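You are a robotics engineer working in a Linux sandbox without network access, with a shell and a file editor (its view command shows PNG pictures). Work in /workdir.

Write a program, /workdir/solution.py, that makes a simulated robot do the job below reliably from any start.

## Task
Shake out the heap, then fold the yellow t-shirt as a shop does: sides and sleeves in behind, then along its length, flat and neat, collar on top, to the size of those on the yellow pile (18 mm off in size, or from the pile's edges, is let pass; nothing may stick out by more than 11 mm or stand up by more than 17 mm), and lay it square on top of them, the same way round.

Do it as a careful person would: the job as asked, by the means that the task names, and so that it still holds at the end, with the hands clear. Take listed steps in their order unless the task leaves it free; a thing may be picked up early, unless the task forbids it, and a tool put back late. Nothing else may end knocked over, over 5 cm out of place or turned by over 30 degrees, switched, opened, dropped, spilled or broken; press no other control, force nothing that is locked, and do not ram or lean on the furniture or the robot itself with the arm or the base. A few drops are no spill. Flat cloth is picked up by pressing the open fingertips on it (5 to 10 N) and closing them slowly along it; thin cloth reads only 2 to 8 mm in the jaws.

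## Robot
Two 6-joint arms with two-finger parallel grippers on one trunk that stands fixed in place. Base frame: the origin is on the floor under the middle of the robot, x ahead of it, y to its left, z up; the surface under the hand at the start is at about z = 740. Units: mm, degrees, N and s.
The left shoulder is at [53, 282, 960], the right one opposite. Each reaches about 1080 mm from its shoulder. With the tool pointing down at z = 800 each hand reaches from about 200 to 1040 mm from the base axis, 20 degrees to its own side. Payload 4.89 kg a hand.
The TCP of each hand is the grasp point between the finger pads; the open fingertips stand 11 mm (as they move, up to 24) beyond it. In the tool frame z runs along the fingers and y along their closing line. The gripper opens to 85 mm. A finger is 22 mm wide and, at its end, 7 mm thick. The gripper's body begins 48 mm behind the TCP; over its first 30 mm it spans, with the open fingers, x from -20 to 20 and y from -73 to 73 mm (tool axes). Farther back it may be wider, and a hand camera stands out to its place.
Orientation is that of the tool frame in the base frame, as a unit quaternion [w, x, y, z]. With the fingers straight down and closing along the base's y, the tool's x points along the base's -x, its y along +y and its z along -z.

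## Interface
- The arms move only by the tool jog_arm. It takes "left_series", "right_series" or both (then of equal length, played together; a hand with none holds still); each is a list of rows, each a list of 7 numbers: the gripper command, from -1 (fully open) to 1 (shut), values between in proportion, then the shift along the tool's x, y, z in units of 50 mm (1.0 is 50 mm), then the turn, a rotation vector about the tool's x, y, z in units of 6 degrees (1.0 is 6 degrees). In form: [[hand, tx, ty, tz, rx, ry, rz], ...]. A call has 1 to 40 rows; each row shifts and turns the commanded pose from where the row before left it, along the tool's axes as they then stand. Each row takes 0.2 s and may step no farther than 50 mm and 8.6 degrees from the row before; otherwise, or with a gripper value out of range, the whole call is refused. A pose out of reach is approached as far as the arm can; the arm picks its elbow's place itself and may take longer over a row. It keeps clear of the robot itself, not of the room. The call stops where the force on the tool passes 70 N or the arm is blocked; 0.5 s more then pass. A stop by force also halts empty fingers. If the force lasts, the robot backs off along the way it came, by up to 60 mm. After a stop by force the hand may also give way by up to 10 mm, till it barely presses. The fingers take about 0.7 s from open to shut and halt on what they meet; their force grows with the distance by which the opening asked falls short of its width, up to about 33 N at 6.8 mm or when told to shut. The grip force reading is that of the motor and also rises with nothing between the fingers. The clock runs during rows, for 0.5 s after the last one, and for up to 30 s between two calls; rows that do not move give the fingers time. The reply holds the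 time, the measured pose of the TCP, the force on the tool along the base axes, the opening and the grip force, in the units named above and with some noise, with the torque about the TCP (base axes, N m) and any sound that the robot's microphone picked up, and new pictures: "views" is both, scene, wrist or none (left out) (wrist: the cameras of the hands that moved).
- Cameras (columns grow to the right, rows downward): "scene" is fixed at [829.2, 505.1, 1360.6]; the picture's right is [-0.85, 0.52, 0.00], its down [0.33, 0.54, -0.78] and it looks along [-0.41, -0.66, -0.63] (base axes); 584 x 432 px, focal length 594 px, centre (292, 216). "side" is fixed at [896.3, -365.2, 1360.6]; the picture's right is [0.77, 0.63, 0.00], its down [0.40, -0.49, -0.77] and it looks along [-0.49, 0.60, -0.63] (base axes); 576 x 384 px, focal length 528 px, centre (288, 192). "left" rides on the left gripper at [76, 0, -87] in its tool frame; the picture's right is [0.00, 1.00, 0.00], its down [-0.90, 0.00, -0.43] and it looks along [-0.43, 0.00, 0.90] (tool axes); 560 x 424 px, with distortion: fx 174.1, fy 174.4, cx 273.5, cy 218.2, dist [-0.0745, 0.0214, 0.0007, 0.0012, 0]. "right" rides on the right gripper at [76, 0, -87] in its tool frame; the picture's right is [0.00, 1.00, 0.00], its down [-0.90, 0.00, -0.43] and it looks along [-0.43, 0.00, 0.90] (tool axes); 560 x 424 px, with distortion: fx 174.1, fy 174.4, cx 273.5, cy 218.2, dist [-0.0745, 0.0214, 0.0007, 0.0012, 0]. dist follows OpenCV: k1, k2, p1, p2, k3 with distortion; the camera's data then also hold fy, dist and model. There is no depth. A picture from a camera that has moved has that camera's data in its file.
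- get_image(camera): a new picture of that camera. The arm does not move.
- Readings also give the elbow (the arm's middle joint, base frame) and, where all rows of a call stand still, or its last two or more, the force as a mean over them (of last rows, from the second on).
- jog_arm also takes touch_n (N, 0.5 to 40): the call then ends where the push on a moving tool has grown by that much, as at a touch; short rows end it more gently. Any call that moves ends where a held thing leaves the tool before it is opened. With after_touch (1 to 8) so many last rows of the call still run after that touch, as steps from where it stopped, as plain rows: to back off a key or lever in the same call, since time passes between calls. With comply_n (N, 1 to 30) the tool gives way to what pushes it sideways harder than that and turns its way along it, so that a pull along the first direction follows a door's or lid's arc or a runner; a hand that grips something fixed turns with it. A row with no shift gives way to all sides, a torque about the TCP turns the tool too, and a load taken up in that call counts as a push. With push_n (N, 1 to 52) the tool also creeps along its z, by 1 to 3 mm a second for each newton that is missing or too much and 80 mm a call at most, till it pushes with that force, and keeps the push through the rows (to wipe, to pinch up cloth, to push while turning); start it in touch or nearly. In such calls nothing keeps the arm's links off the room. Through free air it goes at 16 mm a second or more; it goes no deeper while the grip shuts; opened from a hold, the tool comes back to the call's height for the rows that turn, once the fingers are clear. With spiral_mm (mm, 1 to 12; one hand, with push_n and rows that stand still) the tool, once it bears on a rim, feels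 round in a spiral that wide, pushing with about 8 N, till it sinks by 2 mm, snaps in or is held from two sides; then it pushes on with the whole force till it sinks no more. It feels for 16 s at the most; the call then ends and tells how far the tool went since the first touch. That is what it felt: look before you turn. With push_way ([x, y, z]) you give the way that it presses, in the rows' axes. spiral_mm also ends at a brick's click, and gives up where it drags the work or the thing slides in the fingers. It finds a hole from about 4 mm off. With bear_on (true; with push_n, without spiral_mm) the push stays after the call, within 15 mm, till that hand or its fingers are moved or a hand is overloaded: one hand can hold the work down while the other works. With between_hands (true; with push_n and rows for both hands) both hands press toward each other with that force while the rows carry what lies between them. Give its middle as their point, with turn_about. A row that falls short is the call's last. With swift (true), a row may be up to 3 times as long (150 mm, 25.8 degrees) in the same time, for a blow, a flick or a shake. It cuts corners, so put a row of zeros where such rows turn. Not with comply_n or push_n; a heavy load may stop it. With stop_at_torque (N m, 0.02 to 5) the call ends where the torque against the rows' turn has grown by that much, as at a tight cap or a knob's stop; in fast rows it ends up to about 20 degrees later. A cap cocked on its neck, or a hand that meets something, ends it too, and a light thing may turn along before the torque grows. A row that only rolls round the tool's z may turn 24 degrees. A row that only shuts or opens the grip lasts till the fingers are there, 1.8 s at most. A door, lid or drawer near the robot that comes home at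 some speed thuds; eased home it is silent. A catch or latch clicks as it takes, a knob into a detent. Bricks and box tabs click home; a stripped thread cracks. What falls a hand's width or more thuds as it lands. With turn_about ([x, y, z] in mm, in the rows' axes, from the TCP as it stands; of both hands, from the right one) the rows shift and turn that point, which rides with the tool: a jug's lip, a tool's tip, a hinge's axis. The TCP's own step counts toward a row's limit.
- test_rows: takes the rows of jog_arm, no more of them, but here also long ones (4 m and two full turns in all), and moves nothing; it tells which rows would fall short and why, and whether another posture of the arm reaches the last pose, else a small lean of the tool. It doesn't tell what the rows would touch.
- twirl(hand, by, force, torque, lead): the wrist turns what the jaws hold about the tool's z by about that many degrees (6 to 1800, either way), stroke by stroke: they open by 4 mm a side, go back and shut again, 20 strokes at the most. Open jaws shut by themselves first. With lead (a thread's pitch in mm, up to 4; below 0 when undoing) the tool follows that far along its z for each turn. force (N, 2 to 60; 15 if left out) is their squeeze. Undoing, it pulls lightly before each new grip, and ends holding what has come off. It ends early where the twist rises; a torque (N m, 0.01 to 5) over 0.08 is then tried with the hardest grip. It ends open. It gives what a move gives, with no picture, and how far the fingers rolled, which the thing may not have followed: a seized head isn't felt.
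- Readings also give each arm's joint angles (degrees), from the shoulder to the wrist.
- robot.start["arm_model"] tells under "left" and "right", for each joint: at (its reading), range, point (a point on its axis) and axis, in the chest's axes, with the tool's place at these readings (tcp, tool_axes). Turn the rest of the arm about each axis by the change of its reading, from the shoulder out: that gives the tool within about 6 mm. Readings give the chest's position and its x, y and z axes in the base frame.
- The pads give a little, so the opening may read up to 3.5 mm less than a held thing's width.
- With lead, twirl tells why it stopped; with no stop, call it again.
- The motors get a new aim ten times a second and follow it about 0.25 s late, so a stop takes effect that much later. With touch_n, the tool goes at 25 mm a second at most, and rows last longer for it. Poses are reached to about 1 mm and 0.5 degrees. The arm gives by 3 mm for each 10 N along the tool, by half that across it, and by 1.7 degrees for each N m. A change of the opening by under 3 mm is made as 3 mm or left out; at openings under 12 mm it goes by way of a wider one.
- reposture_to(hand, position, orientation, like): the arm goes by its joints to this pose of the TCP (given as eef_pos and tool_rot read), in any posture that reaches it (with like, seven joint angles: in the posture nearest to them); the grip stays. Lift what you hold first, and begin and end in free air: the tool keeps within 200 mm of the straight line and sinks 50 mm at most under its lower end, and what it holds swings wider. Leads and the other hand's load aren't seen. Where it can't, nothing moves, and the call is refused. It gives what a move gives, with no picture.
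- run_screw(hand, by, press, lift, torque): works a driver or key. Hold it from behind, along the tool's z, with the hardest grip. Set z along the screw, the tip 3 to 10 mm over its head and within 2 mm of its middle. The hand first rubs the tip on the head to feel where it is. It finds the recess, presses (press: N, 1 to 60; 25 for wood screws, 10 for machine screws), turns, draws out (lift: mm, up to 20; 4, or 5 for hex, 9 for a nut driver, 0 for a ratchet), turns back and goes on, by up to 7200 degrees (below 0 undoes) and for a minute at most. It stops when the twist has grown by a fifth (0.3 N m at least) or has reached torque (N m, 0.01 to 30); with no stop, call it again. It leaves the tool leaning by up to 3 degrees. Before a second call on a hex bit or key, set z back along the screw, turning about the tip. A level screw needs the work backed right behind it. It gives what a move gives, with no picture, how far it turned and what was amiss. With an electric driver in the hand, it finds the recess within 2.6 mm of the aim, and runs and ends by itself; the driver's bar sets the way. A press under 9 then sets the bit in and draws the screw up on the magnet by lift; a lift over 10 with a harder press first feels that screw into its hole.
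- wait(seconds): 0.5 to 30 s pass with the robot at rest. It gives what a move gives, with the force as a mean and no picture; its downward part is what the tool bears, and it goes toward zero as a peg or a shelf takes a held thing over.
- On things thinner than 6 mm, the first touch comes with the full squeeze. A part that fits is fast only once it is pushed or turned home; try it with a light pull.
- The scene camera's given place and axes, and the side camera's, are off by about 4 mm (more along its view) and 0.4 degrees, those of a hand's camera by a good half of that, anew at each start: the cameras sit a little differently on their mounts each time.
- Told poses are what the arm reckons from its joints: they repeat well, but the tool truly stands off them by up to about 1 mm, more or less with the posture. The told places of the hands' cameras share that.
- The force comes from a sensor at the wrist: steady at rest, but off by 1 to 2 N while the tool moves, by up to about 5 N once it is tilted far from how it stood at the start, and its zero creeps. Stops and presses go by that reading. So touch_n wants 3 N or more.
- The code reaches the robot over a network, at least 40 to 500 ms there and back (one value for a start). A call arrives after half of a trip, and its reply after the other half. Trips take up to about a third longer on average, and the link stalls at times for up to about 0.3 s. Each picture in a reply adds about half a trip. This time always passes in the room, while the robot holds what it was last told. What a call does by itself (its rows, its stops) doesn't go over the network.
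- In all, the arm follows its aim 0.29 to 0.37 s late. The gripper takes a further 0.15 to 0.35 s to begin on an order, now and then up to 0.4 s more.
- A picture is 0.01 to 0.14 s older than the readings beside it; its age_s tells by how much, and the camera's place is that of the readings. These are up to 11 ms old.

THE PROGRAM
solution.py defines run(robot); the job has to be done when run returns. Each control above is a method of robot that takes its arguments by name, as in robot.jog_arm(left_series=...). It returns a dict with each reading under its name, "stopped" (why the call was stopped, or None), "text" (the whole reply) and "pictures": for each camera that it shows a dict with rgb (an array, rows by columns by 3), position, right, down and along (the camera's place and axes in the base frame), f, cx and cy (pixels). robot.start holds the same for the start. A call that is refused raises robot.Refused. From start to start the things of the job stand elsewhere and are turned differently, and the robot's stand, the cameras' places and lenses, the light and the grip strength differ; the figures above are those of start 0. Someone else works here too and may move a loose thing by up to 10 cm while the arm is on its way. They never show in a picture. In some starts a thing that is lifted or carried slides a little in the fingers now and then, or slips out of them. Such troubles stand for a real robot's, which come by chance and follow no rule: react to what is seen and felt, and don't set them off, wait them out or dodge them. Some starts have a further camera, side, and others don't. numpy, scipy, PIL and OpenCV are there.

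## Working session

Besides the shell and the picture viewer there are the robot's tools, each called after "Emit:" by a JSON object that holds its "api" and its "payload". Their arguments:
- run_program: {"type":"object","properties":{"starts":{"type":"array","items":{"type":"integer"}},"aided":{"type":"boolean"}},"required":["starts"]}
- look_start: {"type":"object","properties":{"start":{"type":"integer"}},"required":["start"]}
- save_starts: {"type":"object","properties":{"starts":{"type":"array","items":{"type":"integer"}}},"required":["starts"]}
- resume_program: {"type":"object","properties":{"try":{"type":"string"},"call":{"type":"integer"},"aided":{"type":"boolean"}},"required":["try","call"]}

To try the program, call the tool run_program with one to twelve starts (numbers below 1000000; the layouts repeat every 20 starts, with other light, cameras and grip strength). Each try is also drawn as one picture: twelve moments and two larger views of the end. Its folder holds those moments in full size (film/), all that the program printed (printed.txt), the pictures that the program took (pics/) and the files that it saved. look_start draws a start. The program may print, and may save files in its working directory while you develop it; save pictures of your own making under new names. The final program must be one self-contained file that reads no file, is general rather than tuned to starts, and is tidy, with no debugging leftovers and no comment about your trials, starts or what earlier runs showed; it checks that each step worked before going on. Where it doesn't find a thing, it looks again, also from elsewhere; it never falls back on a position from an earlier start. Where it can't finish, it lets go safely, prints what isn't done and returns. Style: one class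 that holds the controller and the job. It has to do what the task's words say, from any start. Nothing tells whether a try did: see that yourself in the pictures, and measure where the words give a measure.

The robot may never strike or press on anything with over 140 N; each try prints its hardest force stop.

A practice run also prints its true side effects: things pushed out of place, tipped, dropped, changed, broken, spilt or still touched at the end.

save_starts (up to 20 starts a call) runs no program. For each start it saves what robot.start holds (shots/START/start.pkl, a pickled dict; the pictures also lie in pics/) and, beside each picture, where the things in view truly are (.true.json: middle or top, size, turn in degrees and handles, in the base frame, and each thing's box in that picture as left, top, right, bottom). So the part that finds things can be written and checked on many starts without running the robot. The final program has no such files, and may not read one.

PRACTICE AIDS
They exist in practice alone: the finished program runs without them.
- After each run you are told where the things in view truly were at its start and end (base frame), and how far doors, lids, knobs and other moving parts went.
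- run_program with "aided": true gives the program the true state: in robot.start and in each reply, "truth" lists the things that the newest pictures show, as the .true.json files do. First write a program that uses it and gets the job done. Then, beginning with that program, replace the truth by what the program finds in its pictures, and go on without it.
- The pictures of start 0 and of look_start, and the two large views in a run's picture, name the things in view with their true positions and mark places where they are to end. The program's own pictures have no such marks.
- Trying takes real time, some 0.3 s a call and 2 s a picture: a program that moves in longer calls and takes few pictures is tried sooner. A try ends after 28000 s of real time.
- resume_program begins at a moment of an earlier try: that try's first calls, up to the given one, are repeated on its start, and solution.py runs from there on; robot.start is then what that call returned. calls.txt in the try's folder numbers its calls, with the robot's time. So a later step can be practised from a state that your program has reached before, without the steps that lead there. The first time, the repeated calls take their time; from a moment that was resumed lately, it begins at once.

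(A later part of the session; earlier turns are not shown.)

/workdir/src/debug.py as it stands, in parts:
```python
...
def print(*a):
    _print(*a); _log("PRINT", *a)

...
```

Emit:
{"api": "run_program", "payload": {"starts": [60,61,62,63,64,65,66,67,71,73,74,76], "aided": true}}

```text
start 60: the program ran to its end; ended at 522 s after 140 calls; force stops 0; side effects: free tee is still touched; picture: runs/025_start60/film.png
truly, at the start (base frame, mm): yellow t-shirt middle [477.0, 110.0, 775.0], its own corners (two of the hem, then the upper outer ends) [[396.0, 115.0, 742.0], [472.0, 133.0, 741.0], [494.0, 12.0, 741.0], [416.0, 183.0, 744.0]], the middle of its top edge [568.0, 57.0, 741.0], 17% lying open; folded yellow t-shirt middle [452.0, -319.0, 775.0], turned -102.0 degrees; folded yellow t-shirt middle [462.0, -322.0, 754.0], turned -105.0 degrees; t-shirt tray middle [458.0, -317.0, 746.0], turned -103.0 degrees
truly, at the end (base frame, mm): yellow t-shirt middle [654.0, 181.0, 746.0], its own corners (two of the hem, then the upper outer ends) [[478.0, 426.0, 742.0], [770.0, 410.0, 750.0], [860.0, 31.0, 763.0], [406.0, 41.0, 741.0]], the middle of its top edge [684.0, -5.0, 742.0], 84% lying open
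CAP dev cap

start 61: the program ran to its end; ended at 440 s after 126 calls; force stops 0; side effects: none; picture: runs/025_start61/film.png
truly, at the start (base frame, mm): yellow t-shirt middle [477.0, 60.0, 775.0], its own corners (two of the hem, then the upper outer ends) [[396.0, 65.0, 742.0], [472.0, 83.0, 741.0], [494.0, -38.0, 741.0], [416.0, 133.0, 744.0]], the middle of its top edge [568.0, 7.0, 741.0], 17% lying open; folded yellow t-shirt middle [464.0, -292.0, 775.0], turned -114.0 degrees; folded yellow t-shirt middle [474.0, -288.0, 754.0], turned -116.0 degrees; t-shirt tray middle [470.0, -292.0, 746.0], turned -115.0 degrees
truly, at the end (base frame, mm): yellow t-shirt middle [447.0, -282.0, 801.0], its own corners (two of the hem, then the upper outer ends) [[531.0, -256.0, 792.0], [505.0, -370.0, 787.0], [504.0, -274.0, 801.0], [473.0, -331.0, 810.0]], the middle of its top edge [575.0, -335.0, 785.0], 29% lying open; folded yellow t-shirt middle [460.0, -290.0, 775.0], turned -113.0 degrees; folded yellow t-shirt middle [470.0, -286.0, 754.0], turned -116.0 degrees; t-shirt tray middle [470.0, -292.0, 746.0], turned -115.0 degrees
The shirt lies folded on the pile.

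start 62: the program ran to its end; ended at 522 s after 144 calls; force stops 0; side effects: none; picture: runs/025_start62/film.png
truly, at the start (base frame, mm): yellow t-shirt middle [609.0, 140.0, 775.0], its own corners (two of the hem, then the upper outer ends) [[690.0, 135.0, 742.0], [614.0, 117.0, 741.0], [592.0, 238.0, 741.0], [670.0, 67.0, 744.0]], the middle of its top edge [518.0, 193.0, 741.0], 17% lying open; folded yellow t-shirt middle [607.0, -213.0, 775.0], turned -110.0 degrees; folded yellow t-shirt middle [617.0, -211.0, 754.0], turned -112.0 degrees; t-shirt tray middle [613.0, -212.0, 746.0], turned -111.0 degrees
truly, at the end (base frame, mm): yellow t-shirt middle [639.0, 174.0, 745.0], its own corners (two of the hem, then the upper outer ends) [[876.0, 345.0, 757.0], [590.0, 454.0, 743.0], [345.0, 167.0, 741.0], [776.0, -23.0, 748.0]], the middle of its top edge [560.0, -14.0, 742.0], 88% lying open; folded yellow t-shirt middle [617.0, -211.0, 754.0], turned -112.0 degrees; folded yellow t-shirt middle [607.0, -213.0, 775.0], turned -110.0 degrees; t-shirt tray middle [613.0, -212.0, 746.0], turned -111.0 degrees
Setback: the hands get no hold of the cloth.
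CAP dev cap

start 63: the program ran to its end; ended at 524 s after 138 calls; force stops 0; side effects: none; picture: runs/025_start63/film.png
truly, at the start (base frame, mm): yellow t-shirt middle [609.0, 40.0, 775.0], its own corners (two of the hem, then the upper outer ends) [[690.0, 36.0, 742.0], [614.0, 17.0, 741.0], [592.0, 138.0, 741.0], [670.0, -33.0, 744.0]], the middle of its top edge [518.0, 93.0, 741.0], 17% lying open; folded yellow t-shirt middle [592.0, -295.0, 775.0], turned -111.0 degrees; folded yellow t-shirt middle [602.0, -292.0, 754.0], turned -113.0 degrees; t-shirt tray middle [598.0, -294.0, 746.0], turned -112.0 degrees
truly, at the end (base frame, mm): yellow t-shirt middle [632.0, 189.0, 743.0], its own corners (two of the hem, then the upper outer ends) [[623.0, -99.0, 746.0], [902.0, 53.0, 752.0], [798.0, 416.0, 757.0], [333.0, 162.0, 744.0]], the middle of its top edge [525.0, 369.0, 742.0], 96% lying open
CAP dev cap

start 64: the program ran to its end; ended at 521 s after 144 calls; force stops 0; side effects: free tee is still touched; picture: runs/025_start64/film.png
truly, at the start (base frame, mm): yellow t-shirt middle [577.0, 60.0, 775.0], its own corners (two of the hem, then the upper outer ends) [[496.0, 65.0, 742.0], [572.0, 83.0, 741.0], [594.0, -38.0, 741.0], [516.0, 133.0, 744.0]], the middle of its top edge [668.0, 7.0, 741.0], 17% lying open; folded yellow t-shirt middle [563.0, -413.0, 775.0], turned -83.0 degrees; folded yellow t-shirt middle [576.0, -403.0, 754.0], turned -86.0 degrees; t-shirt tray middle [569.0, -409.0, 746.0], turned -85.0 degrees
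truly, at the end (base frame, mm): yellow t-shirt middle [503.0, 171.0, 988.0], its own corners (two of the hem, then the upper outer ends) [[517.0, 216.0, 877.0], [503.0, 431.0, 1119.0], [478.0, 294.0, 773.0], [498.0, -56.0, 1119.0]], the middle of its top edge [542.0, 47.0, 893.0], 17% lying open
Setback: a move ended early (stopped in row 18 (right hand): the arm was blocked (forearm on something outside); the commanded pose is now the measured one).
CAP dev cap

start 65: the program ran to its end; ended at 522 s after 131 calls; force stops 0; side effects: none; picture: runs/025_start65/film.png
truly, at the start (base frame, mm): yellow t-shirt middle [577.0, 160.0, 775.0], its own corners (two of the hem, then the upper outer ends) [[496.0, 165.0, 742.0], [572.0, 183.0, 741.0], [594.0, 62.0, 741.0], [516.0, 233.0, 744.0]], the middle of its top edge [668.0, 107.0, 741.0], 17% lying open; folded yellow t-shirt middle [536.0, -289.0, 775.0], turned -80.0 degrees; folded yellow t-shirt middle [547.0, -277.0, 754.0], turned -83.0 degrees; t-shirt tray middle [541.0, -286.0, 746.0], turned -82.0 degrees
truly, at the end (base frame, mm): yellow t-shirt middle [517.0, -297.0, 802.0], its own corners (two of the hem, then the upper outer ends) [[605.0, -233.0, 790.0], [614.0, -344.0, 790.0], [567.0, -266.0, 804.0], [545.0, -333.0, 813.0]], the middle of its top edge [643.0, -279.0, 788.0], 27% lying open
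CAP dev cap

start 66: the program ran to its end; ended at 262 s after 75 calls; force stops 0; side effects: none; picture: runs/025_start66/film.png
truly, at the start (base frame, mm): yellow t-shirt middle [577.0, 60.0, 775.0], its own corners (two of the hem, then the upper outer ends) [[496.0, 65.0, 742.0], [572.0, 83.0, 741.0], [594.0, -38.0, 741.0], [516.0, 133.0, 744.0]], the middle of its top edge [668.0, 7.0, 741.0], 17% lying open; folded yellow t-shirt middle [562.0, -319.0, 775.0], turned -69.0 degrees; folded yellow t-shirt middle [571.0, -308.0, 754.0], turned -71.0 degrees; t-shirt tray middle [566.0, -315.0, 746.0], turned -70.0 degrees
truly, at the end (base frame, mm): yellow t-shirt middle [550.0, -326.0, 799.0], its own corners (two of the hem, then the upper outer ends) [[614.0, -222.0, 790.0], [660.0, -353.0, 792.0], [573.0, -283.0, 803.0], [604.0, -354.0, 805.0]], the middle of its top edge [667.0, -273.0, 787.0], 28% lying open; folded yellow t-shirt middle [560.0, -320.0, 775.0], turned -69.0 degrees; folded yellow t-shirt middle [569.0, -309.0, 754.0], turned -71.0 degrees; t-shirt tray middle [566.0, -315.0, 746.0], turned -70.0 degrees
The shirt lies folded on the pile.

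start 67: the program ran to its end; ended at 299 s after 85 calls; force stops 0; side effects: none; picture: runs/025_start67/film.png
truly, at the start (base frame, mm): yellow t-shirt middle [509.0, 40.0, 775.0], its own corners (two of the hem, then the upper outer ends) [[590.0, 35.0, 742.0], [514.0, 17.0, 741.0], [492.0, 138.0, 741.0], [570.0, -33.0, 744.0]], the middle of its top edge [418.0, 93.0, 741.0], 17% lying open; folded yellow t-shirt middle [487.0, -304.0, 775.0], turned -105.0 degrees; folded yellow t-shirt middle [497.0, -305.0, 754.0], turned -108.0 degrees; t-shirt tray middle [493.0, -303.0, 746.0], turned -107.0 degrees
truly, at the end (base frame, mm): yellow t-shirt middle [473.0, -294.0, 800.0], its own corners (two of the hem, then the upper outer ends) [[586.0, -244.0, 793.0], [544.0, -377.0, 804.0], [520.0, -256.0, 796.0], [483.0, -334.0, 807.0]], the middle of its top edge [591.0, -321.0, 788.0], 27% lying open; folded yellow t-shirt middle [485.0, -304.0, 775.0], turned -105.0 degrees; folded yellow t-shirt middle [495.0, -305.0, 754.0], turned -108.0 degrees; t-shirt tray middle [493.0, -303.0, 746.0], turned -107.0 degrees
The shirt lies folded on the pile.

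start 71: the program ran to its end; ended at 253 s after 74 calls; force stops 0; side effects: none; picture: runs/025_start71/film.png
truly, at the start (base frame, mm): yellow t-shirt middle [459.0, 40.0, 775.0], its own corners (two of the hem, then the upper outer ends) [[540.0, 35.0, 742.0], [464.0, 17.0, 741.0], [442.0, 138.0, 741.0], [520.0, -33.0, 744.0]], the middle of its top edge [368.0, 93.0, 741.0], 17% lying open; folded yellow t-shirt middle [436.0, -336.0, 775.0], turned -74.0 degrees; folded yellow t-shirt middle [445.0, -323.0, 754.0], turned -77.0 degrees; t-shirt tray middle [440.0, -332.0, 746.0], turned -76.0 degrees
truly, at the end (base frame, mm): yellow t-shirt middle [426.0, -347.0, 798.0], its own corners (two of the hem, then the upper outer ends) [[489.0, -268.0, 792.0], [527.0, -393.0, 796.0], [496.0, -310.0, 795.0], [470.0, -368.0, 801.0]], the middle of its top edge [551.0, -307.0, 780.0], 28% lying open; folded yellow t-shirt middle [429.0, -338.0, 775.0], turned -73.0 degrees; folded yellow t-shirt middle [439.0, -324.0, 754.0], turned -76.0 degrees; t-shirt tray middle [440.0, -332.0, 746.0], turned -76.0 degrees
The shirt lies folded on the pile.

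start 73: the program ran to its end; ended at 522 s after 130 calls; force stops 0; side effects: free tee is still touched; picture: runs/025_start73/film.png
truly, at the start (base frame, mm): yellow t-shirt middle [559.0, 140.0, 775.0], its own corners (two of the hem, then the upper outer ends) [[640.0, 135.0, 742.0], [564.0, 117.0, 741.0], [542.0, 238.0, 741.0], [620.0, 67.0, 744.0]], the middle of its top edge [468.0, 193.0, 741.0], 17% lying open; folded yellow t-shirt middle [562.0, -200.0, 775.0], turned -98.0 degrees; folded yellow t-shirt middle [571.0, -204.0, 754.0], turned -101.0 degrees; t-shirt tray middle [567.0, -198.0, 746.0], turned -99.0 degrees
truly, at the end (base frame, mm): yellow t-shirt middle [499.0, 209.0, 1088.0], its own corners (two of the hem, then the upper outer ends) [[498.0, 403.0, 1289.0], [473.0, 469.0, 989.0], [510.0, 162.0, 806.0], [500.0, 35.0, 1296.0]], the middle of its top edge [554.0, 107.0, 1043.0], 10% lying open
Setback: a move ended early (stopped in row 20 (right hand): the arm was blocked (forearm on something outside); the commanded pose is now the measured one).
CAP dev cap

start 74: the program ran to its end; ended at 520 s after 146 calls; force stops 0; side effects: free tee is still touched; picture: runs/025_start74/film.png
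truly, at the start (base frame, mm): yellow t-shirt middle [559.0, 140.0, 775.0], its own corners (two of the hem, then the upper outer ends) [[640.0, 135.0, 742.0], [564.0, 117.0, 741.0], [542.0, 238.0, 741.0], [620.0, 67.0, 744.0]], the middle of its top edge [468.0, 193.0, 741.0], 17% lying open; folded yellow t-shirt middle [555.0, -209.0, 775.0], turned -113.0 degrees; folded yellow t-shirt middle [565.0, -206.0, 754.0], turned -115.0 degrees; t-shirt tray middle [561.0, -209.0, 746.0], turned -114.0 degrees
truly, at the end (base frame, mm): yellow t-shirt middle [724.0, 205.0, 750.0], its own corners (two of the hem, then the upper outer ends) [[611.0, 431.0, 743.0], [792.0, 469.0, 752.0], [628.0, 144.0, 752.0], [607.0, 28.0, 750.0]], the middle of its top edge [754.0, 12.0, 749.0], 44% lying open; folded yellow t-shirt middle [565.0, -206.0, 754.0], turned -115.0 degrees; t-shirt tray middle [561.0, -209.0, 746.0], turned -114.0 degrees; folded yellow t-shirt middle [555.0, -209.0, 775.0], turned -113.0 degrees
Setback: there is no room for the next move.
CAP dev cap

start 76: the program ran to its end; ended at 522 s after 135 calls; force stops 0; side effects: free tee is still touched; picture: runs/025_start76/film.png
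truly, at the start (base frame, mm): yellow t-shirt middle [627.0, 60.0, 775.0], its own corners (two of the hem, then the upper outer ends) [[546.0, 65.0, 742.0], [622.0, 83.0, 741.0], [644.0, -38.0, 741.0], [566.0, 133.0, 744.0]], the middle of its top edge [718.0, 7.0, 741.0], 17% lying open; folded yellow t-shirt middle [598.0, -388.0, 775.0], turned -102.0 degrees; folded yellow t-shirt middle [608.0, -391.0, 754.0], turned -105.0 degrees; t-shirt tray middle [604.0, -387.0, 746.0], turned -103.0 degrees
truly, at the end (base frame, mm): yellow t-shirt middle [597.0, 64.0, 958.0], its own corners (two of the hem, then the upper outer ends) [[579.0, 129.0, 852.0], [576.0, 4.0, 847.0], [592.0, 110.0, 921.0], [605.0, 22.0, 922.0]], the middle of its top edge [606.0, 67.0, 822.0], 8% lying open
CAP dev cap
```

```bash
cd /workdir; cat > tools/brief.py <<'EOF'
import sys,re,ast
for r in sys.argv[1:]:
    print('##',r); out=[]; tr=None
    for l in open(f'runs/{r}/log.txt'):
        m=re.match(r"\[t=(\d+) c(\d+)\] ([<>]) (\w+) ?(.*)",l)
        if not m:
            if l.startswith(('END','DONE')):
                k=re.search(r"'top_z': ([\d.]+)",l); out.append('\n'+l[:10]+(' top %d'%(float(k[1])-785) if k else ''))
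            elif not l.startswith('PILE'): out.append('\n  '+l.strip()[:170])
            continue
        t,c,d,n,rest=m.groups()
        if n=='find_shirt':
            k=re.search(r"'lies_open': ([\d.]+)",rest); out.append(f"\n{t:>4} c{c:<3} o{k[1] if k else '?'}")
        elif n=='look_at_folded':
            k=re.search(r"'top_z': ([\d.]+)",rest); out.append(f"\n{t:>4} c{c:<3} folded top {float(k[1])-740 if k else 0:.0f}")
        elif n=='find_body':
            b=ast.literal_eval(rest.strip()); import math; out.append(f" fit{b['fit']:.2f} {'UP' if b['face_up'] else 'dn'} {math.degrees(math.atan2(b['up'][1],b['up'][0])):4.0f}")
        elif n=='measure_flat':
            b=ast.literal_eval(rest.strip())
            if b: out.append(" L%s W%s sl%.0f slv%s"%('/'.join('%d'%x for x in b['lengths']),'/'.join('%d'%x for x in b['widths']),b['slant'],'/'.join('%.1f'%(x/1000) for x in b['sleeves'])))
        elif n=='find_sides':
            b=ast.literal_eval(rest.strip()); out.append(' ['+' '.join(''.join(c if p else '-' for c,p in zip('cs',s)) for s in b)+']')
        elif n=='lies_ready': out.append(' READY' if 'True' in rest else '')
        elif n=='pinch': out.append(' p'+('!' if 'False' in rest else '')+'/'.join(re.findall(r"w ([\d.]+) ([\d.]+)",rest)[0]))
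        elif d=='>': out.append(' '+{'take_by_far_corners':'FAR','take_by_trailing_corner':'TRAIL','turn_over':'t','take_by_sleeves':'T'}.get(n,n))
    print(''.join(out))
EOF
python tools/brief.py 025_start{60,61,62,63,64,65}
```

```text
## 025_start60

  variant 3 drag 0
  14 c6   o0.17 fit0.24 dn   39 FAR p6.7/85.1
  37 c13  o0.31 p85.1/3.6 p4.8/3.6
  93 c28  o0.31 fit0.36 dn  -33 TRAIL t p7.6/5.6
 128 c37  o0.64 fit0.68 dn    0 L414/426/398 W269/321 sl1 slv0.0/0.0 [cs --] T FAR p3.1/85.1
 155 c44  o0.37 p85.1/3.6 p6.7/3.6
 208 c59  o0.5 fit0.58 dn   51 TRAIL t p3.9/5.3
 245 c68  o0.85 fit0.89 UP -165 L448/443/451 W330/314 sl-1 slv4.9/1.6 [cs cs] t t p3.9/4.8
 277 c76  o0.87 fit0.91 dn   87 L428/441/444 W339/327 sl1 slv3.8/7.5 [cs -s] T p3.6/3.1
 310 c85  o0.76 fit0.89 dn    0 L357/356/351 W352/356 sl1 slv3.3/5.2 [cs -s] t p5.3/3.1
 341 c93  o0.93 fit0.97 dn  -90 L451/460/465 W348/341 sl-1 slv7.8/3.8 [cs cs] t p2.8/3.1
 367 c100 o0.94 fit0.92 UP  -87 L481/473/454 W336/324 sl0 slv6.9/8.3 [-s cs] t T p4.5/2.8
 404 c109 o0.74 fit0.89 dn    0 L348/355/352 W348/350 sl3 slv3.6/4.3 [cs cs] t p3.6/4.5
 434 c117 o0.87 fit0.90 UP  -87 L449/448/435 W339/325 sl-4 slv7.7/3.5 [cs cs] t p3.1/3.1
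 461 c125 o0.86 fit0.87 dn  -87 L469/453/428 W311/332 sl9 slv4.2/5.3 [cs cs] T p3.1/5.9
 498 c134 o0.74 fit0.89 dn    0 L344/361/361 W346/346 sl-3 slv2.9/3.6 [cs cs] t p4.5/4.8
  PRINT CAP dev cap
END t=522  top -8
## 025_start61

  variant 3 drag 0
  13 c6   o0.17 fit0.24 dn   39 FAR p4.0/85.2
  37 c13  o0.29 p85.2/4.4 p5.2/4.4
  89 c28  o0.5 fit0.57 dn   54 TRAIL t p4.0/4.0
 121 c37  o0.85 fit0.83 UP -165 L435/428/445 W327/308 sl-2 slv7.5/5.0 [-s cs] t T p4.4/3.6
 155 c46  o0.75 fit0.90 dn   -3 L386/365/336 W352/351 sl14 slv1.5/7.7 [cs cs] t p4.0/6.0
 188 c54  o0.91 fit0.98 UP  -90 L463/461/457 W350/348 sl1 slv7.3/3.6 [cs cs] t p4.0/3.2
 214 c61  o0.95 fit1.00 dn  -90 L476/479/480 W346/342 sl-0 slv3.9/6.9 [cs cs] T p7.5/3.6
 250 c70  o0.7 fit0.87 dn   -3 [cs cs] t p3.6/3.6
 279 c78  o0.84 fit0.95 dn  -90 L436/432/400 W346/346 sl15 slv0.5/7.0 [cs cs] t p3.6/4.0
 305 c85  o0.98 fit0.98 UP  -90 L479/475/468 W344/344 sl4 slv6.9/8.2 [cs cs] t p3.2/4.0
 333 c93  o0.95 fit0.95 dn  -87 L478/477/462 W336/334 sl-0 slv7.3/6.3 [cs cs] READY fold_side
 335 c94  o0.95 p3.2/4.0
  ARCH tilt 50 lean 0 room 40 fold_side
 353 c99  o0.74 p2.9/3.6
  ARCH tilt 50 lean 0 room 98 fold_length
 371 c104 folded top 32
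  SIDES width-pile -12 [[-4.0, 1.0, 4.0, 4.0, 1.0], [-1.0, 2.0, -1.0, 0.0, -2.0]] slack 2.5 p6.4/3.6
  ARCH tilt 30 lean 0 room 22 stack
 399 c114 folded top 49
  PACKET L 241 W 208 out 1 pile 238 209 p10.0/7.5
  PRINT The shirt lies folded on the pile.
DONE t=440 top 38
END t=440  top 38
## 025_start62

  variant 3 drag 0
  17 c8   o0.17 fit0.25 dn -144 FAR p6.8/85.2
  41 c15  o0.3 p85.2/5.6 p8.1/4.4
  91 c30  o0.61 fit0.70 dn   18 TRAIL t p6.4/6.4
 126 c37  o0.85 fit0.86 UP  -96 L441/453/420 W331/309 sl18 slv0.0/11.6 [cs -s] t p4.8/4.8
 151 c44  o0.97 fit0.97 dn  -93 L476/479/478 W345/336 sl1 slv7.5/5.3 [cs cs] T p5.6/4.8
 186 c53  o0.73 fit0.89 dn    0 L346/354/356 W350/348 sl-3 slv3.8/3.1 [cs cs] t p6.0/6.4
 217 c61  o0.92 fit0.98 dn  -87 L464/469/473 W345/339 sl-1 slv7.3/2.5 [cs -s] t p3.2/4.4
 241 c68  o0.94 fit0.94 UP  -87 L476/456/445 W336/341 sl2 slv7.2/7.0 [-s cs] t T p4.8/3.6
 278 c77  o0.75 fit0.90 dn    0 L333/380/378 W350/348 sl-20 slv9.3/0.8 [cs cs] t p3.6/6.0
 308 c85  o0.85 fit0.95 UP  -87 L403/403/399 W345/344 sl1 slv7.0/4.3 [cs cs] t p3.6/5.6
 334 c92  o0.97 fit0.98 dn  -93 L472/474/475 W340/341 sl1 slv7.7/7.0 [cs cs] READY fold_side
 336 c93  o0.97 p3.2/4.0
  ARCH tilt 50 lean 0 room 39 fold_side
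 354 c98  o0.74 p6.0/3.2
  ARCH tilt 50 lean 0 room 77 fold_length
 372 c103 folded top 26
  SIDES width-pile -4 [[-2.0, -0.0, 2.0, -2.0, -7.0], [2.0, 0.0, -2.0, -4.0, -7.0]] slack 2.5 p!38.0/38.4
 384 c107 folded top 29
  SIDES width-pile -4 [[-4.0, 1.0, 4.0, -1.0, -2.0], [1.0, 1.0, -2.0, -5.0, -10.0]] slack 2.6 p!38.0/38.0
 398 c111 folded top 35
  SIDES width-pile -6 [[-6.0, 1.0, 6.0, 3.0, 3.0], [2.0, 1.0, -3.0, -8.0, -15.0]] slack 2.7 p!38.0/38.0
  PRINT Setback: the hands get no hold of the cloth. let_go
 412 c116 o0.53 fit0.56 dn   84 FAR p6.0/84.8
 436 c123 o0.41 p85.2/6.8 p3.2/6.0
 491 c137 o0.52 fit0.55 dn  -54 TRAIL t p7.5/6.0
  PRINT CAP dev cap
END t=522  top -10
## 025_start63

  variant 2 drag 0
  13 c6   o0.17 fit0.26 dn -141 FAR p6.7/85.1
  37 c13  o0.34 p84.8/3.2 p3.2/3.2
  94 c27  o0.68 fit0.68 dn   87 TRAIL t p3.2/3.2
 124 c34  o0.9 fit0.91 UP  -84 L465/459/418 W340/339 sl-2 slv7.4/2.9 [-s cs] t T p3.2/6.7
 162 c43  o0.73 fit0.89 dn    0 L348/373/375 W348/348 sl-7 slv4.8/2.2 [cs cs] t p4.5/4.8
 193 c51  o0.82 fit0.91 UP  -84 L394/415/419 W342/345 sl-15 slv12.4/0.5 [cs cs] t p4.8/3.8
 221 c59  o0.91 fit0.90 dn  -90 L467/462/438 W334/328 sl1 slv7.2/5.8 [-s cs] T p3.5/3.8
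 255 c68  o0.74 fit0.89 dn    0 L404/376/336 W344/348 sl16 slv0.8/7.5 [cs cs] t p4.8/3.8
 285 c76  o0.91 fit0.96 dn  -90 L457/453/465 W349/344 sl-2 slv8.0/3.4 [cs cs] t p3.2/3.5
 312 c83  o0.94 fit0.95 UP  -90 L470/469/448 W342/339 sl1 slv7.3/7.4 [-s cs] t T p3.2/3.8
 345 c92  o0.7 fit0.87 dn    0 [cs cs] t p3.8/4.5
 376 c100 o0.91 fit0.96 UP  -87 L457/458/453 W345/340 sl1 slv7.3/3.6 [cs cs] t p4.5/4.8
 405 c108 o0.94 fit0.94 dn  -93 L468/470/436 W341/342 sl0 slv7.3/6.7 [-s -s] FAR p3.8/85.1
 435 c115 o0.36 p85.1/3.5 p5.8/3.2
 492 c130 o0.55 fit0.60 dn   54 TRAIL t p3.2/3.8
 523 c138 o0.96 fit0.96 UP  120 L460/464/473 W338/335 sl2 slv7.4/7.8 [cs cs] t t
  PRINT CAP dev cap
END t=523  top -20
## 025_start64

  variant 1 drag 25
  13 c6   o0.17 fit0.25 dn   33 FAR p6.5/85.2
  36 c13  o0.34 p85.2/5.5 p3.6/4.8
  92 c28  o0.36 fit0.41 dn  -21 TRAIL t p8.4/6.8
 130 c37  o0.43 fit0.52 dn  159 FAR p4.8/85.2
 155 c44  o0.37 p85.2/6.5 p3.6/6.0
 209 c59  o0.69 fit0.69 dn   72 TRAIL t p2.9/5.5
 240 c66  o0.86 fit0.80 UP  111 L461/447/377 W325/270 sl-5 slv3.8/7.1 [-s cs] t p4.0/3.1
 270 c73  o0.97 fit0.97 dn   96 L465/464/468 W342/343 sl1 slv4.7/7.8 [cs cs] T p4.0/3.6
 300 c82  o0.76 fit0.90 dn    0 L361/367/363 W342/348 sl2 slv3.6/3.7 [cs cs] t p4.3/7.2
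 330 c90  o0.89 fit0.96 dn  -90 L434/441/398 W346/348 sl18 slv0.9/9.6 [cs cs] t p3.1/3.6
 356 c97  o0.97 fit0.97 UP  -93 L471/468/468 W345/335 sl-0 slv7.6/6.4 [cs cs] t p4.0/2.4
 382 c104 o0.97 fit0.97 dn  -99 L469/467/470 W344/341 sl0 slv7.3/6.5 [cs -s] READY fold_side
 383 c105 o0.97 p2.4/6.5
  ARCH tilt 50 lean 0 room 40 fold_side
 400 c110 o0.75 p3.1/3.1
  ARCH tilt 50 lean 0 room 92 fold_length
 418 c115 folded top 35
  SIDES width-pile -16 [[-3.0, 0.0, 2.0, 0.0, -3.0], [0.0, 0.0, -0.0, -3.0, -3.0]] slack 2.8 p!38.4/38.4
 430 c119 folded top 35
  SIDES width-pile -16 [[-3.0, -0.0, 3.0, 1.0, -3.0], [-1.0, 0.0, 1.0, -3.0, -4.0]] slack 2.9 p!38.4/37.6
 443 c123 folded top 35
  SIDES width-pile -15 [[-3.0, -0.0, 3.0, 2.0, -2.0], [-1.0, 0.0, 1.0, -3.0, -6.0]] slack 3.0 p7.6/3.6
  ARCH tilt 55 lean 10 room 25
  STOP c126 stopped in row 18 (right hand): the arm was blocked (forearm on something outside); the commanded pose is now the measured one [] [-0.5, 1.8, 1.5] [3.7, -1.2, 2
  PRINT Setback: a move ended early (stopped in row 18 (right hand): the arm was blocked (forearm on something outside); the commanded pose is now the measured one). let_go
 462 c128 o0.28 fit0.40 dn  -96 FAR p6.8/85.2
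 484 c135 o0.24 p85.2/4.0 p3.6/4.0
  PRINT CAP dev cap
END t=521  top 355
## 025_start65

  variant 2 drag 25
  14 c6   o0.17 fit0.25 dn   36 FAR p6.8/85.2
  39 c13  o0.23 p84.8/6.0 p5.3/6.0
  98 c28  o0.48 fit0.57 UP   48 TRAIL t p3.6/6.5
 138 c37  o0.59 fit0.68 dn  105 [c- --] T FAR p2.7/85.2
 168 c44  o0.38 p85.2/3.6 p3.6/3.6
 223 c58  o0.45 fit0.51 dn  -45 TRAIL t p5.3/6.5
 264 c66  o0.55 fit0.59 dn -168 FAR p4.1/85.2
 294 c73  o0.37 p85.2/4.8 p3.2/4.8
 354 c87  o0.62 fit0.60 dn  -69 TRAIL t p4.8/2.0
 391 c95  o0.91 fit0.97 UP  -87 L467/455/456 W338/339 sl-0 slv6.7/3.3 [cs cs] t p3.2/4.4
 420 c103 o0.96 fit0.97 dn  -93 L469/473/471 W342/339 sl-1 slv8.0/5.7 [cs cs] READY fold_side
 422 c104 o0.96 p2.7/3.2
  ARCH tilt 50 lean 0 room 40 fold_side
 440 c109 o0.73 p3.2/3.6
  ARCH tilt 50 lean 0 room 107 fold_length
 459 c114 folded top 46
  SIDES width-pile -17 [[-5.0, 1.0, 4.0, 6.0, -0.0], [4.0, -1.0, -3.0, -1.0, -5.0]] slack 3.1 p6.0/3.6
  ARCH tilt 43 lean 10 room 32 stack
 491 c124 folded top 52
  PACKET L 238 W 200 out 2 pile 237 211 p7.1/7.1
  PRINT CAP dev cap
END t=522  top 43
```

```bash
cd /workdir && python tools/brief.py 025_start{66,67,71,73,74,76}
```

```text
## 025_start66

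  variant 3 drag 25
  13 c6   o0.17 fit0.24 dn   36 FAR p6.7/85.1
  36 c13  o0.33 p85.1/3.2 p4.0/2.9
  92 c27  o0.67 fit0.65 dn   69 TRAIL t p2.4/6.7
 127 c35  o0.88 fit0.84 UP  102 L467/447/456 W328/298 sl-2 slv3.6/7.1 [-s cs] t p4.0/3.2
 155 c42  o0.98 fit0.98 dn   96 L471/468/467 W344/336 sl2 slv6.7/8.3 [cs cs] READY fold_side
 156 c43  o0.98 p3.5/2.4
  ARCH tilt 50 lean 0 room 203 fold_side
 174 c48  o0.76 p2.4/3.5
  ARCH tilt 50 lean 0 room 68 fold_length
 192 c53  folded top 30
  SIDES width-pile -13 [[-2.0, 2.0, -0.0, -2.0, -7.0], [-1.0, -1.0, 2.0, 5.0, 1.0]] slack 1.3 p5.6/6.4
  ARCH tilt 18 lean 0 room 36 stack
 222 c63  folded top 49
  PACKET L 235 W 199 out 2 pile 234 207 p7.7/7.7
  PRINT The shirt lies folded on the pile.
DONE t=262 top 34
END t=262  top 34
## 025_start67

  variant 3 drag 0
  13 c6   o0.17 fit0.27 dn -144 FAR p6.0/85.2
  36 c13  o0.3 p85.2/3.2 p4.8/2.8
  94 c28  o0.6 fit0.71 dn  -12 TRAIL t p3.2/4.0
 132 c36  o0.94 fit0.97 dn  -90 L473/481/475 W348/339 sl2 slv7.1/4.6 [cs cs] t p3.2/4.8
 160 c44  o0.98 fit0.98 UP  -90 L484/481/474 W348/341 sl3 slv7.6/7.3 [cs cs] t p4.8/4.8
 189 c52  o0.98 fit0.98 dn  -96 L481/486/486 W350/344 sl0 slv7.6/7.7 [cs -s] READY fold_side
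 192 c53  o0.98 p2.5/2.8
  ARCH tilt 50 lean 0 room 40 fold_side
 210 c58  o0.76 p4.5/2.5
  ARCH tilt 50 lean 0 room 95 fold_length
 227 c63  folded top 29
  SIDES width-pile -11 [[-4.0, 1.0, 2.0, 6.0, 3.0], [-2.0, -0.0, 2.0, 1.0, 3.0]] slack 1.5 p6.5/3.2
  ARCH tilt 30 lean 0 room 29 stack
 256 c73  folded top 44
  PACKET L 228 W 210 out 2 pile 238 210 p8.5/8.0
  PRINT The shirt lies folded on the pile.
DONE t=299 top 37
END t=299  top 37
## 025_start71

  variant 3 drag 25
  13 c6   o0.17 fit0.27 dn -144 FAR p6.3/85.1
  36 c13  o0.31 p85.1/4.3 p3.6/4.3
  88 c27  o0.69 fit0.71 dn   90 TRAIL t p5.9/3.3
 123 c34  o0.92 fit0.98 UP  -90 L463/462/465 W344/344 sl-1 slv7.0/3.6 [cs cs] t p2.3/4.0
 148 c41  o0.98 fit1.00 dn  -87 L469/472/476 W346/352 sl-1 slv7.4/7.1 [cs cs] READY fold_side
 150 c42  o0.98 p2.3/3.6
  ARCH tilt 50 lean 0 room 39 fold_side
 167 c47  o0.75 p5.6/2.6
  ARCH tilt 50 lean 0 room 87 fold_length
 184 c52  folded top 27
  SIDES width-pile -14 [[-3.0, 2.0, 1.0, 2.0, -3.0], [2.0, -0.0, -2.0, -2.0, -3.0]] slack 1.2 p5.3/5.0
  ARCH tilt 30 lean 10 room 32 stack
 213 c62  folded top 42
  PACKET L 238 W 203 out 3 pile 237 212 p7.6/6.9
  PRINT The shirt lies folded on the pile.
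DONE t=253 top 38
END t=253  top 38
## 025_start73

  variant 1 drag 25
  14 c6   o0.17 fit0.26 dn -144 FAR p7.7/85.1
  42 c13  o0.28 p85.1/5.9 p4.0/5.3
 102 c27  o0.42 fit0.50 dn  -45 TRAIL t p5.3/6.8
 141 c35  o0.77 fit0.72 UP -117 L450/435/363 W311/287 sl-4 slv4.8/4.4 [-s cs] t T p4.0/7.3
 179 c44  o0.73 fit0.88 dn    0 L387/425/344 W351/338 sl26 slv0.1/10.3 [cs cs] t p7.3/8.4
 213 c52  o0.82 fit0.93 UP  -87 L397/433/449 W345/341 sl-16 slv12.5/0.0 [cs -s] t p3.5/4.4
 243 c60  o0.95 fit0.98 dn  -90 L465/472/468 W348/344 sl1 slv8.6/4.9 [cs cs] T p4.0/5.9
 283 c69  o0.76 fit0.91 dn    0 L345/383/409 W348/346 sl-15 slv8.3/0.6 [cs cs] t p3.5/4.0
 316 c77  o0.92 fit0.98 UP  -87 L471/463/453 W335/345 sl3 slv5.2/7.5 [cs cs] t p4.0/4.0
 345 c85  o0.94 fit0.97 dn  -90 L464/468/468 W340/344 sl1 slv7.8/5.7 [cs cs] READY fold_side
 347 c86  o0.94 p3.3/4.0
  ARCH tilt 50 lean 0 room 40 fold_side
 366 c91  o0.72 p5.9/4.8
  ARCH tilt 50 lean 0 room 41 fold_length
 385 c96  folded top 37
  SIDES width-pile -1 [[0.0, 1.0, -1.0, -5.0, -7.0], [1.0, 1.0, -2.0, -8.0, -10.0]] slack 2.6 p!37.6/38.5
 400 c100 folded top 36
  SIDES width-pile 0 [[-0.0, -0.0, 0.0, -1.0, -5.0], [-2.0, 2.0, -0.0, -5.0, -11.0]] slack 2.7 p5.3/4.0
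  ARCH tilt 55 lean 0 room 24
  STOP c103 stopped in row 20 (right hand): the arm was blocked (forearm on something outside); the commanded pose is now the measured one [] [0.0, 2.9, 2.4] [0.8, -1.3, 1.
  PRINT Setback: a move ended early (stopped in row 20 (right hand): the arm was blocked (forearm on something outside); the commanded pose is now the measured one). let_go
 418 c105 o0.28 fit0.41 dn  -93 FAR p7.9/85.1
 447 c112 o0.27 p85.1/4.4 p5.3/4.4
 504 c126 o0.74 fit0.89 dn    0 L385/366/338 W346/352 sl12 slv1.4/7.3 [cs cs] t p4.4/7.3
  PRINT CAP dev cap
END t=522  top 521
## 025_start74

  variant 3 drag 0
  12 c6   o0.17 fit0.26 dn -144 FAR p7.1/85.3
  35 c13  o0.31 p85.3/4.1 p5.6/4.1
  91 c28  o0.67 fit0.66 dn    9 TRAIL t p4.3/3.6
 121 c35  o0.91 fit0.93 UP  -87 L473/457/452 W332/331 sl1 slv6.5/3.5 [cs cs] t p5.2/4.3
 149 c43  o0.94 fit0.96 dn  -90 L463/455/457 W339/342 sl1 slv7.4/6.9 [cs cs] T p4.8/5.2
 184 c52  o0.74 fit0.89 dn    0 L353/351/355 W348/344 sl-1 slv4.5/3.5 [cs cs] t p4.3/4.1
 214 c60  o0.92 fit0.96 dn  -87 L447/458/463 W344/343 sl-4 slv7.9/2.9 [cs cs] t p3.6/5.2
 239 c67  o0.95 fit0.98 UP  -90 L470/472/468 W344/343 sl-1 slv6.5/6.2 [cs cs] t p4.1/5.2
 266 c75  o0.95 fit0.94 dn  -90 L476/472/469 W330/332 sl5 slv6.8/7.1 [cs cs] T p4.8/5.2
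 301 c84  o0.73 fit0.89 dn    0 L350/351/352 W348/346 sl-1 slv4.1/3.4 [cs cs] t p3.6/3.2
 331 c92  o0.93 fit0.98 dn  -90 L462/469/474 W342/340 sl-1 slv7.4/3.0 [cs cs] t p4.1/4.3
 356 c99  o0.96 fit0.97 UP  -93 L475/472/467 W338/342 sl1 slv7.5/7.2 [cs cs] t p3.6/5.2
 383 c107 o0.97 fit0.97 dn  -93 L472/476/481 W343/342 sl-0 slv7.1/6.5 [cs cs] READY fold_side
 385 c108 o0.97 p4.3/4.3
  ARCH tilt 50 lean 0 room 39 fold_side
 403 c113 o0.74 p5.2/2.8
  ARCH tilt 50 lean 0 room 44 fold_length
 420 c118 folded top 31
  SIDES width-pile -15 [[6.0, -1.0, -5.0, -3.0, -3.0], [-1.0, -0.0, 1.0, -1.0, -5.0]] slack 2.8 p!37.9/37.2
 434 c122 folded top 31
  SIDES width-pile -16 [[2.0, -0.0, -2.0, 3.0, 4.0], [1.0, -0.0, -1.0, -6.0, -9.0]] slack 2.9
  PRINT Setback: there is no room for the next move. let_go
 438 c124 o0.52 fit0.55 dn   87 FAR p3.2/85.3
 463 c131 o0.34 p84.8/4.3 p4.3/4.3
 513 c145 o0.44 fit0.48 dn   81 TRAIL t
  PRINT CAP dev cap
END t=520  top -7
## 025_start76

  variant 2 drag 0
  14 c6   o0.17 fit0.24 dn   33 FAR p7.6/85.3
  40 c13  o0.22 p85.3/6.4 p3.6/6.4
 100 c28  o0.38 fit0.44 UP   42 TRAIL t p6.4/7.6
 138 c37  o0.6 fit0.75 dn  -72 [c- cs] t T FAR p3.6/85.3
 164 c44  o0.42 p85.3/2.4 p5.6/2.0
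 222 c59  o0.53 fit0.56 dn   54 TRAIL t p3.2/4.8
 260 c68  o0.88 fit0.95 dn -165 L465/446/440 W337/340 sl1 slv5.5/3.3 [cs c-] t T FAR p3.6/85.3
 286 c75  o0.44 p85.3/3.6 p2.8/3.6
 341 c89  o0.67 fit0.63 dn  -69 TRAIL t p3.6/4.3
 380 c96  o0.92 fit0.97 dn  -90 L466/466/472 W342/332 sl1 slv7.4/3.8 [cs cs] t p3.2/4.1
 407 c103 o0.95 fit0.97 UP  -87 L471/467/471 W338/340 sl1 slv7.5/5.0 [cs cs] t p3.6/3.2
 435 c111 o0.96 fit0.97 dn  -90 L476/473/472 W334/338 sl2 slv7.4/7.6 [cs cs] READY fold_side
 437 c112 o0.96 p2.8/3.2
  ARCH tilt 50 lean 0 room 39 fold_side
 456 c117 o0.72 p2.8/2.4
  ARCH tilt 50 lean 0 room 70 fold_length
 475 c122 folded top 33
  SIDES width-pile -11 [[-4.0, 0.0, 4.0, 1.0, -3.0], [1.0, 1.0, -2.0, -1.0, -3.0]] slack 3.2 p4.3/3.6
  ARCH tilt 43 lean 10 room 28 stack
 506 c132 folded top 40
  PACKET L 234 W 199 out 4 pile 235 208 p9.9/7.1
  PRINT CAP dev cap
END t=522  top 289
```

```bash
cd /workdir && sed -n 1,60p tools/height.py; grep -h -A1 "> fold_length" runs/02[12]*/log.txt | grep pinch | cut -c1-60; python tools/ends.py tmp/m.png 025_start{61,66,67,71} 2>&1 | tail -3
```

```text
"""usage: height.py out run... : plane-sweep height map of the pile at the end"""
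import sys,glob,re,ast; sys.path.insert(0,'/workdir/tools')
from geo import *
def sweep(cams,c,turn,zs,res=1.5,half=150,win=5.0):
    t=np.radians(turn); a=np.array([np.cos(t),np.sin(t)]); l=np.array([-a[1],a[0]])
    s=np.arange(half,-half,-res); P=c+s[:,None,None]*a+s[None,:,None]*l
    feats=[]
    for cam in cams:
        g=np.log(cam['rgb'].astype('f4').sum(2)+20)
        d=cv2.GaussianBlur(g,(0,0),0.8)-cv2.GaussianBlur(g,(0,0),4)
        feats.append(d/np.sqrt(cv2.GaussianBlur(d*d,(0,0),4)+1e-5))
    vol=[]
    for z in zs:
        W=[];M=[]
        for cam,f in zip(cams,feats):
            u,v=project(cam,np.dstack([P,np.full(P.shape[:2],z)]))
            W.append(cv2.remap(f,u.astype('f4'),v.astype('f4'),cv2.INTER_LINEAR)); M.append(((u>0)&(v>0)&(u<559)&(v<423)).astype('f4'))
        sc=0;n=1e-3
        for i in range(len(W)):
            for j in range(i):
                m=M[i]*M[j]; sc=sc+W[i]*W[j]*m; n=n+m
        vol.append(cv2.GaussianBlur((sc/n).astype('f4'),(0,0),win/res))
    vol=np.array(vol); k=vol.argmax(0)
    H=zs[k]; cam=cams[0]; u,v=project(cam,np.dstack([P,cv2.medianBlur(H.astype('f4'),5)]))
    return H,vol.max(0),cv2.remap(cam['rgb'],u.astype('f4'),v.astype('f4'),cv2.INTER_LINEAR)
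if __name__=='__main__':
    cols=[]
    for r in sys.argv[2:]:
        d='runs/'+r; log=open(d+'/log.txt').read()
        p=ast.literal_eval(re.findall(r"< measure_pile (\{.*\})",log)[0]); c=np.array(p['middle'])
        cams=[load(q) for q in sorted(glob.glob(d+'/pics/*_right.png'))[-4:]]
        H,S,im=sweep(cams,c,p['turn'],np.arange(780,835,1.0))
        col=cv2.applyColorMap(np.clip((H-785)*255/45,0,255).astype('u1'),cv2.COLORMAP_TURBO); col[S<0.1]=0
        core=H[35:165,40:160][S[35:165,40:160]>0.1]-785
        print(r,'median',np.median(core),'p90',np.percentile(core,90),'p99',np.percentile(core,99),re.findall(r"DONE.*'top_z': (\d+)",log))
        cols.append(cv2.resize(np.vstack([im[:,:,::-1],col]),None,fx=1.5,fy=1.5))
    cv2.imwrite(sys.argv[1],np.hstack(cols))
[t=215 c61] < pinch None w 2.7 4.9 aim [705.0, -64.0, 7.0] [
[t=259 c72] < pinch None w 3.6 3.6 aim [691.0, 396.0, 7.0] [
[t=187 c54] < pinch None w 5.2 3.6 aim [698.0, -50.0, 5.0] [
[t=369 c99] < pinch None w 3.6 3.9 aim [709.0, -60.0, 5.0] [
[t=191 c53] < pinch None w 2.9 5.0 aim [695.0, -61.0, 4.0] [
[t=184 c53] < pinch None w 3.2 4.0 aim [696.0, 397.0, 6.0] [
[t=319 c83] < pinch None w 4.8 2.0 aim [709.0, 406.0, 6.0] [
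[t=349 c93] < pinch None w 7.2 6.8 aim [681.0, 379.0, 6.0] [
[t=337 c89] < pinch None w 6.5 1.7 aim [719.0, 392.0, 5.0] [
[t=338 c97] < pinch None w 6.1 6.7 aim [686.0, -58.0, 6.0] [
[t=383 c101] < pinch None w 4.7 6.6 aim [719.0, -53.0, 5.0] 
[t=383 c103] < pinch None w 4.3 4.7 aim [723.0, -82.0, 5.0] 
```

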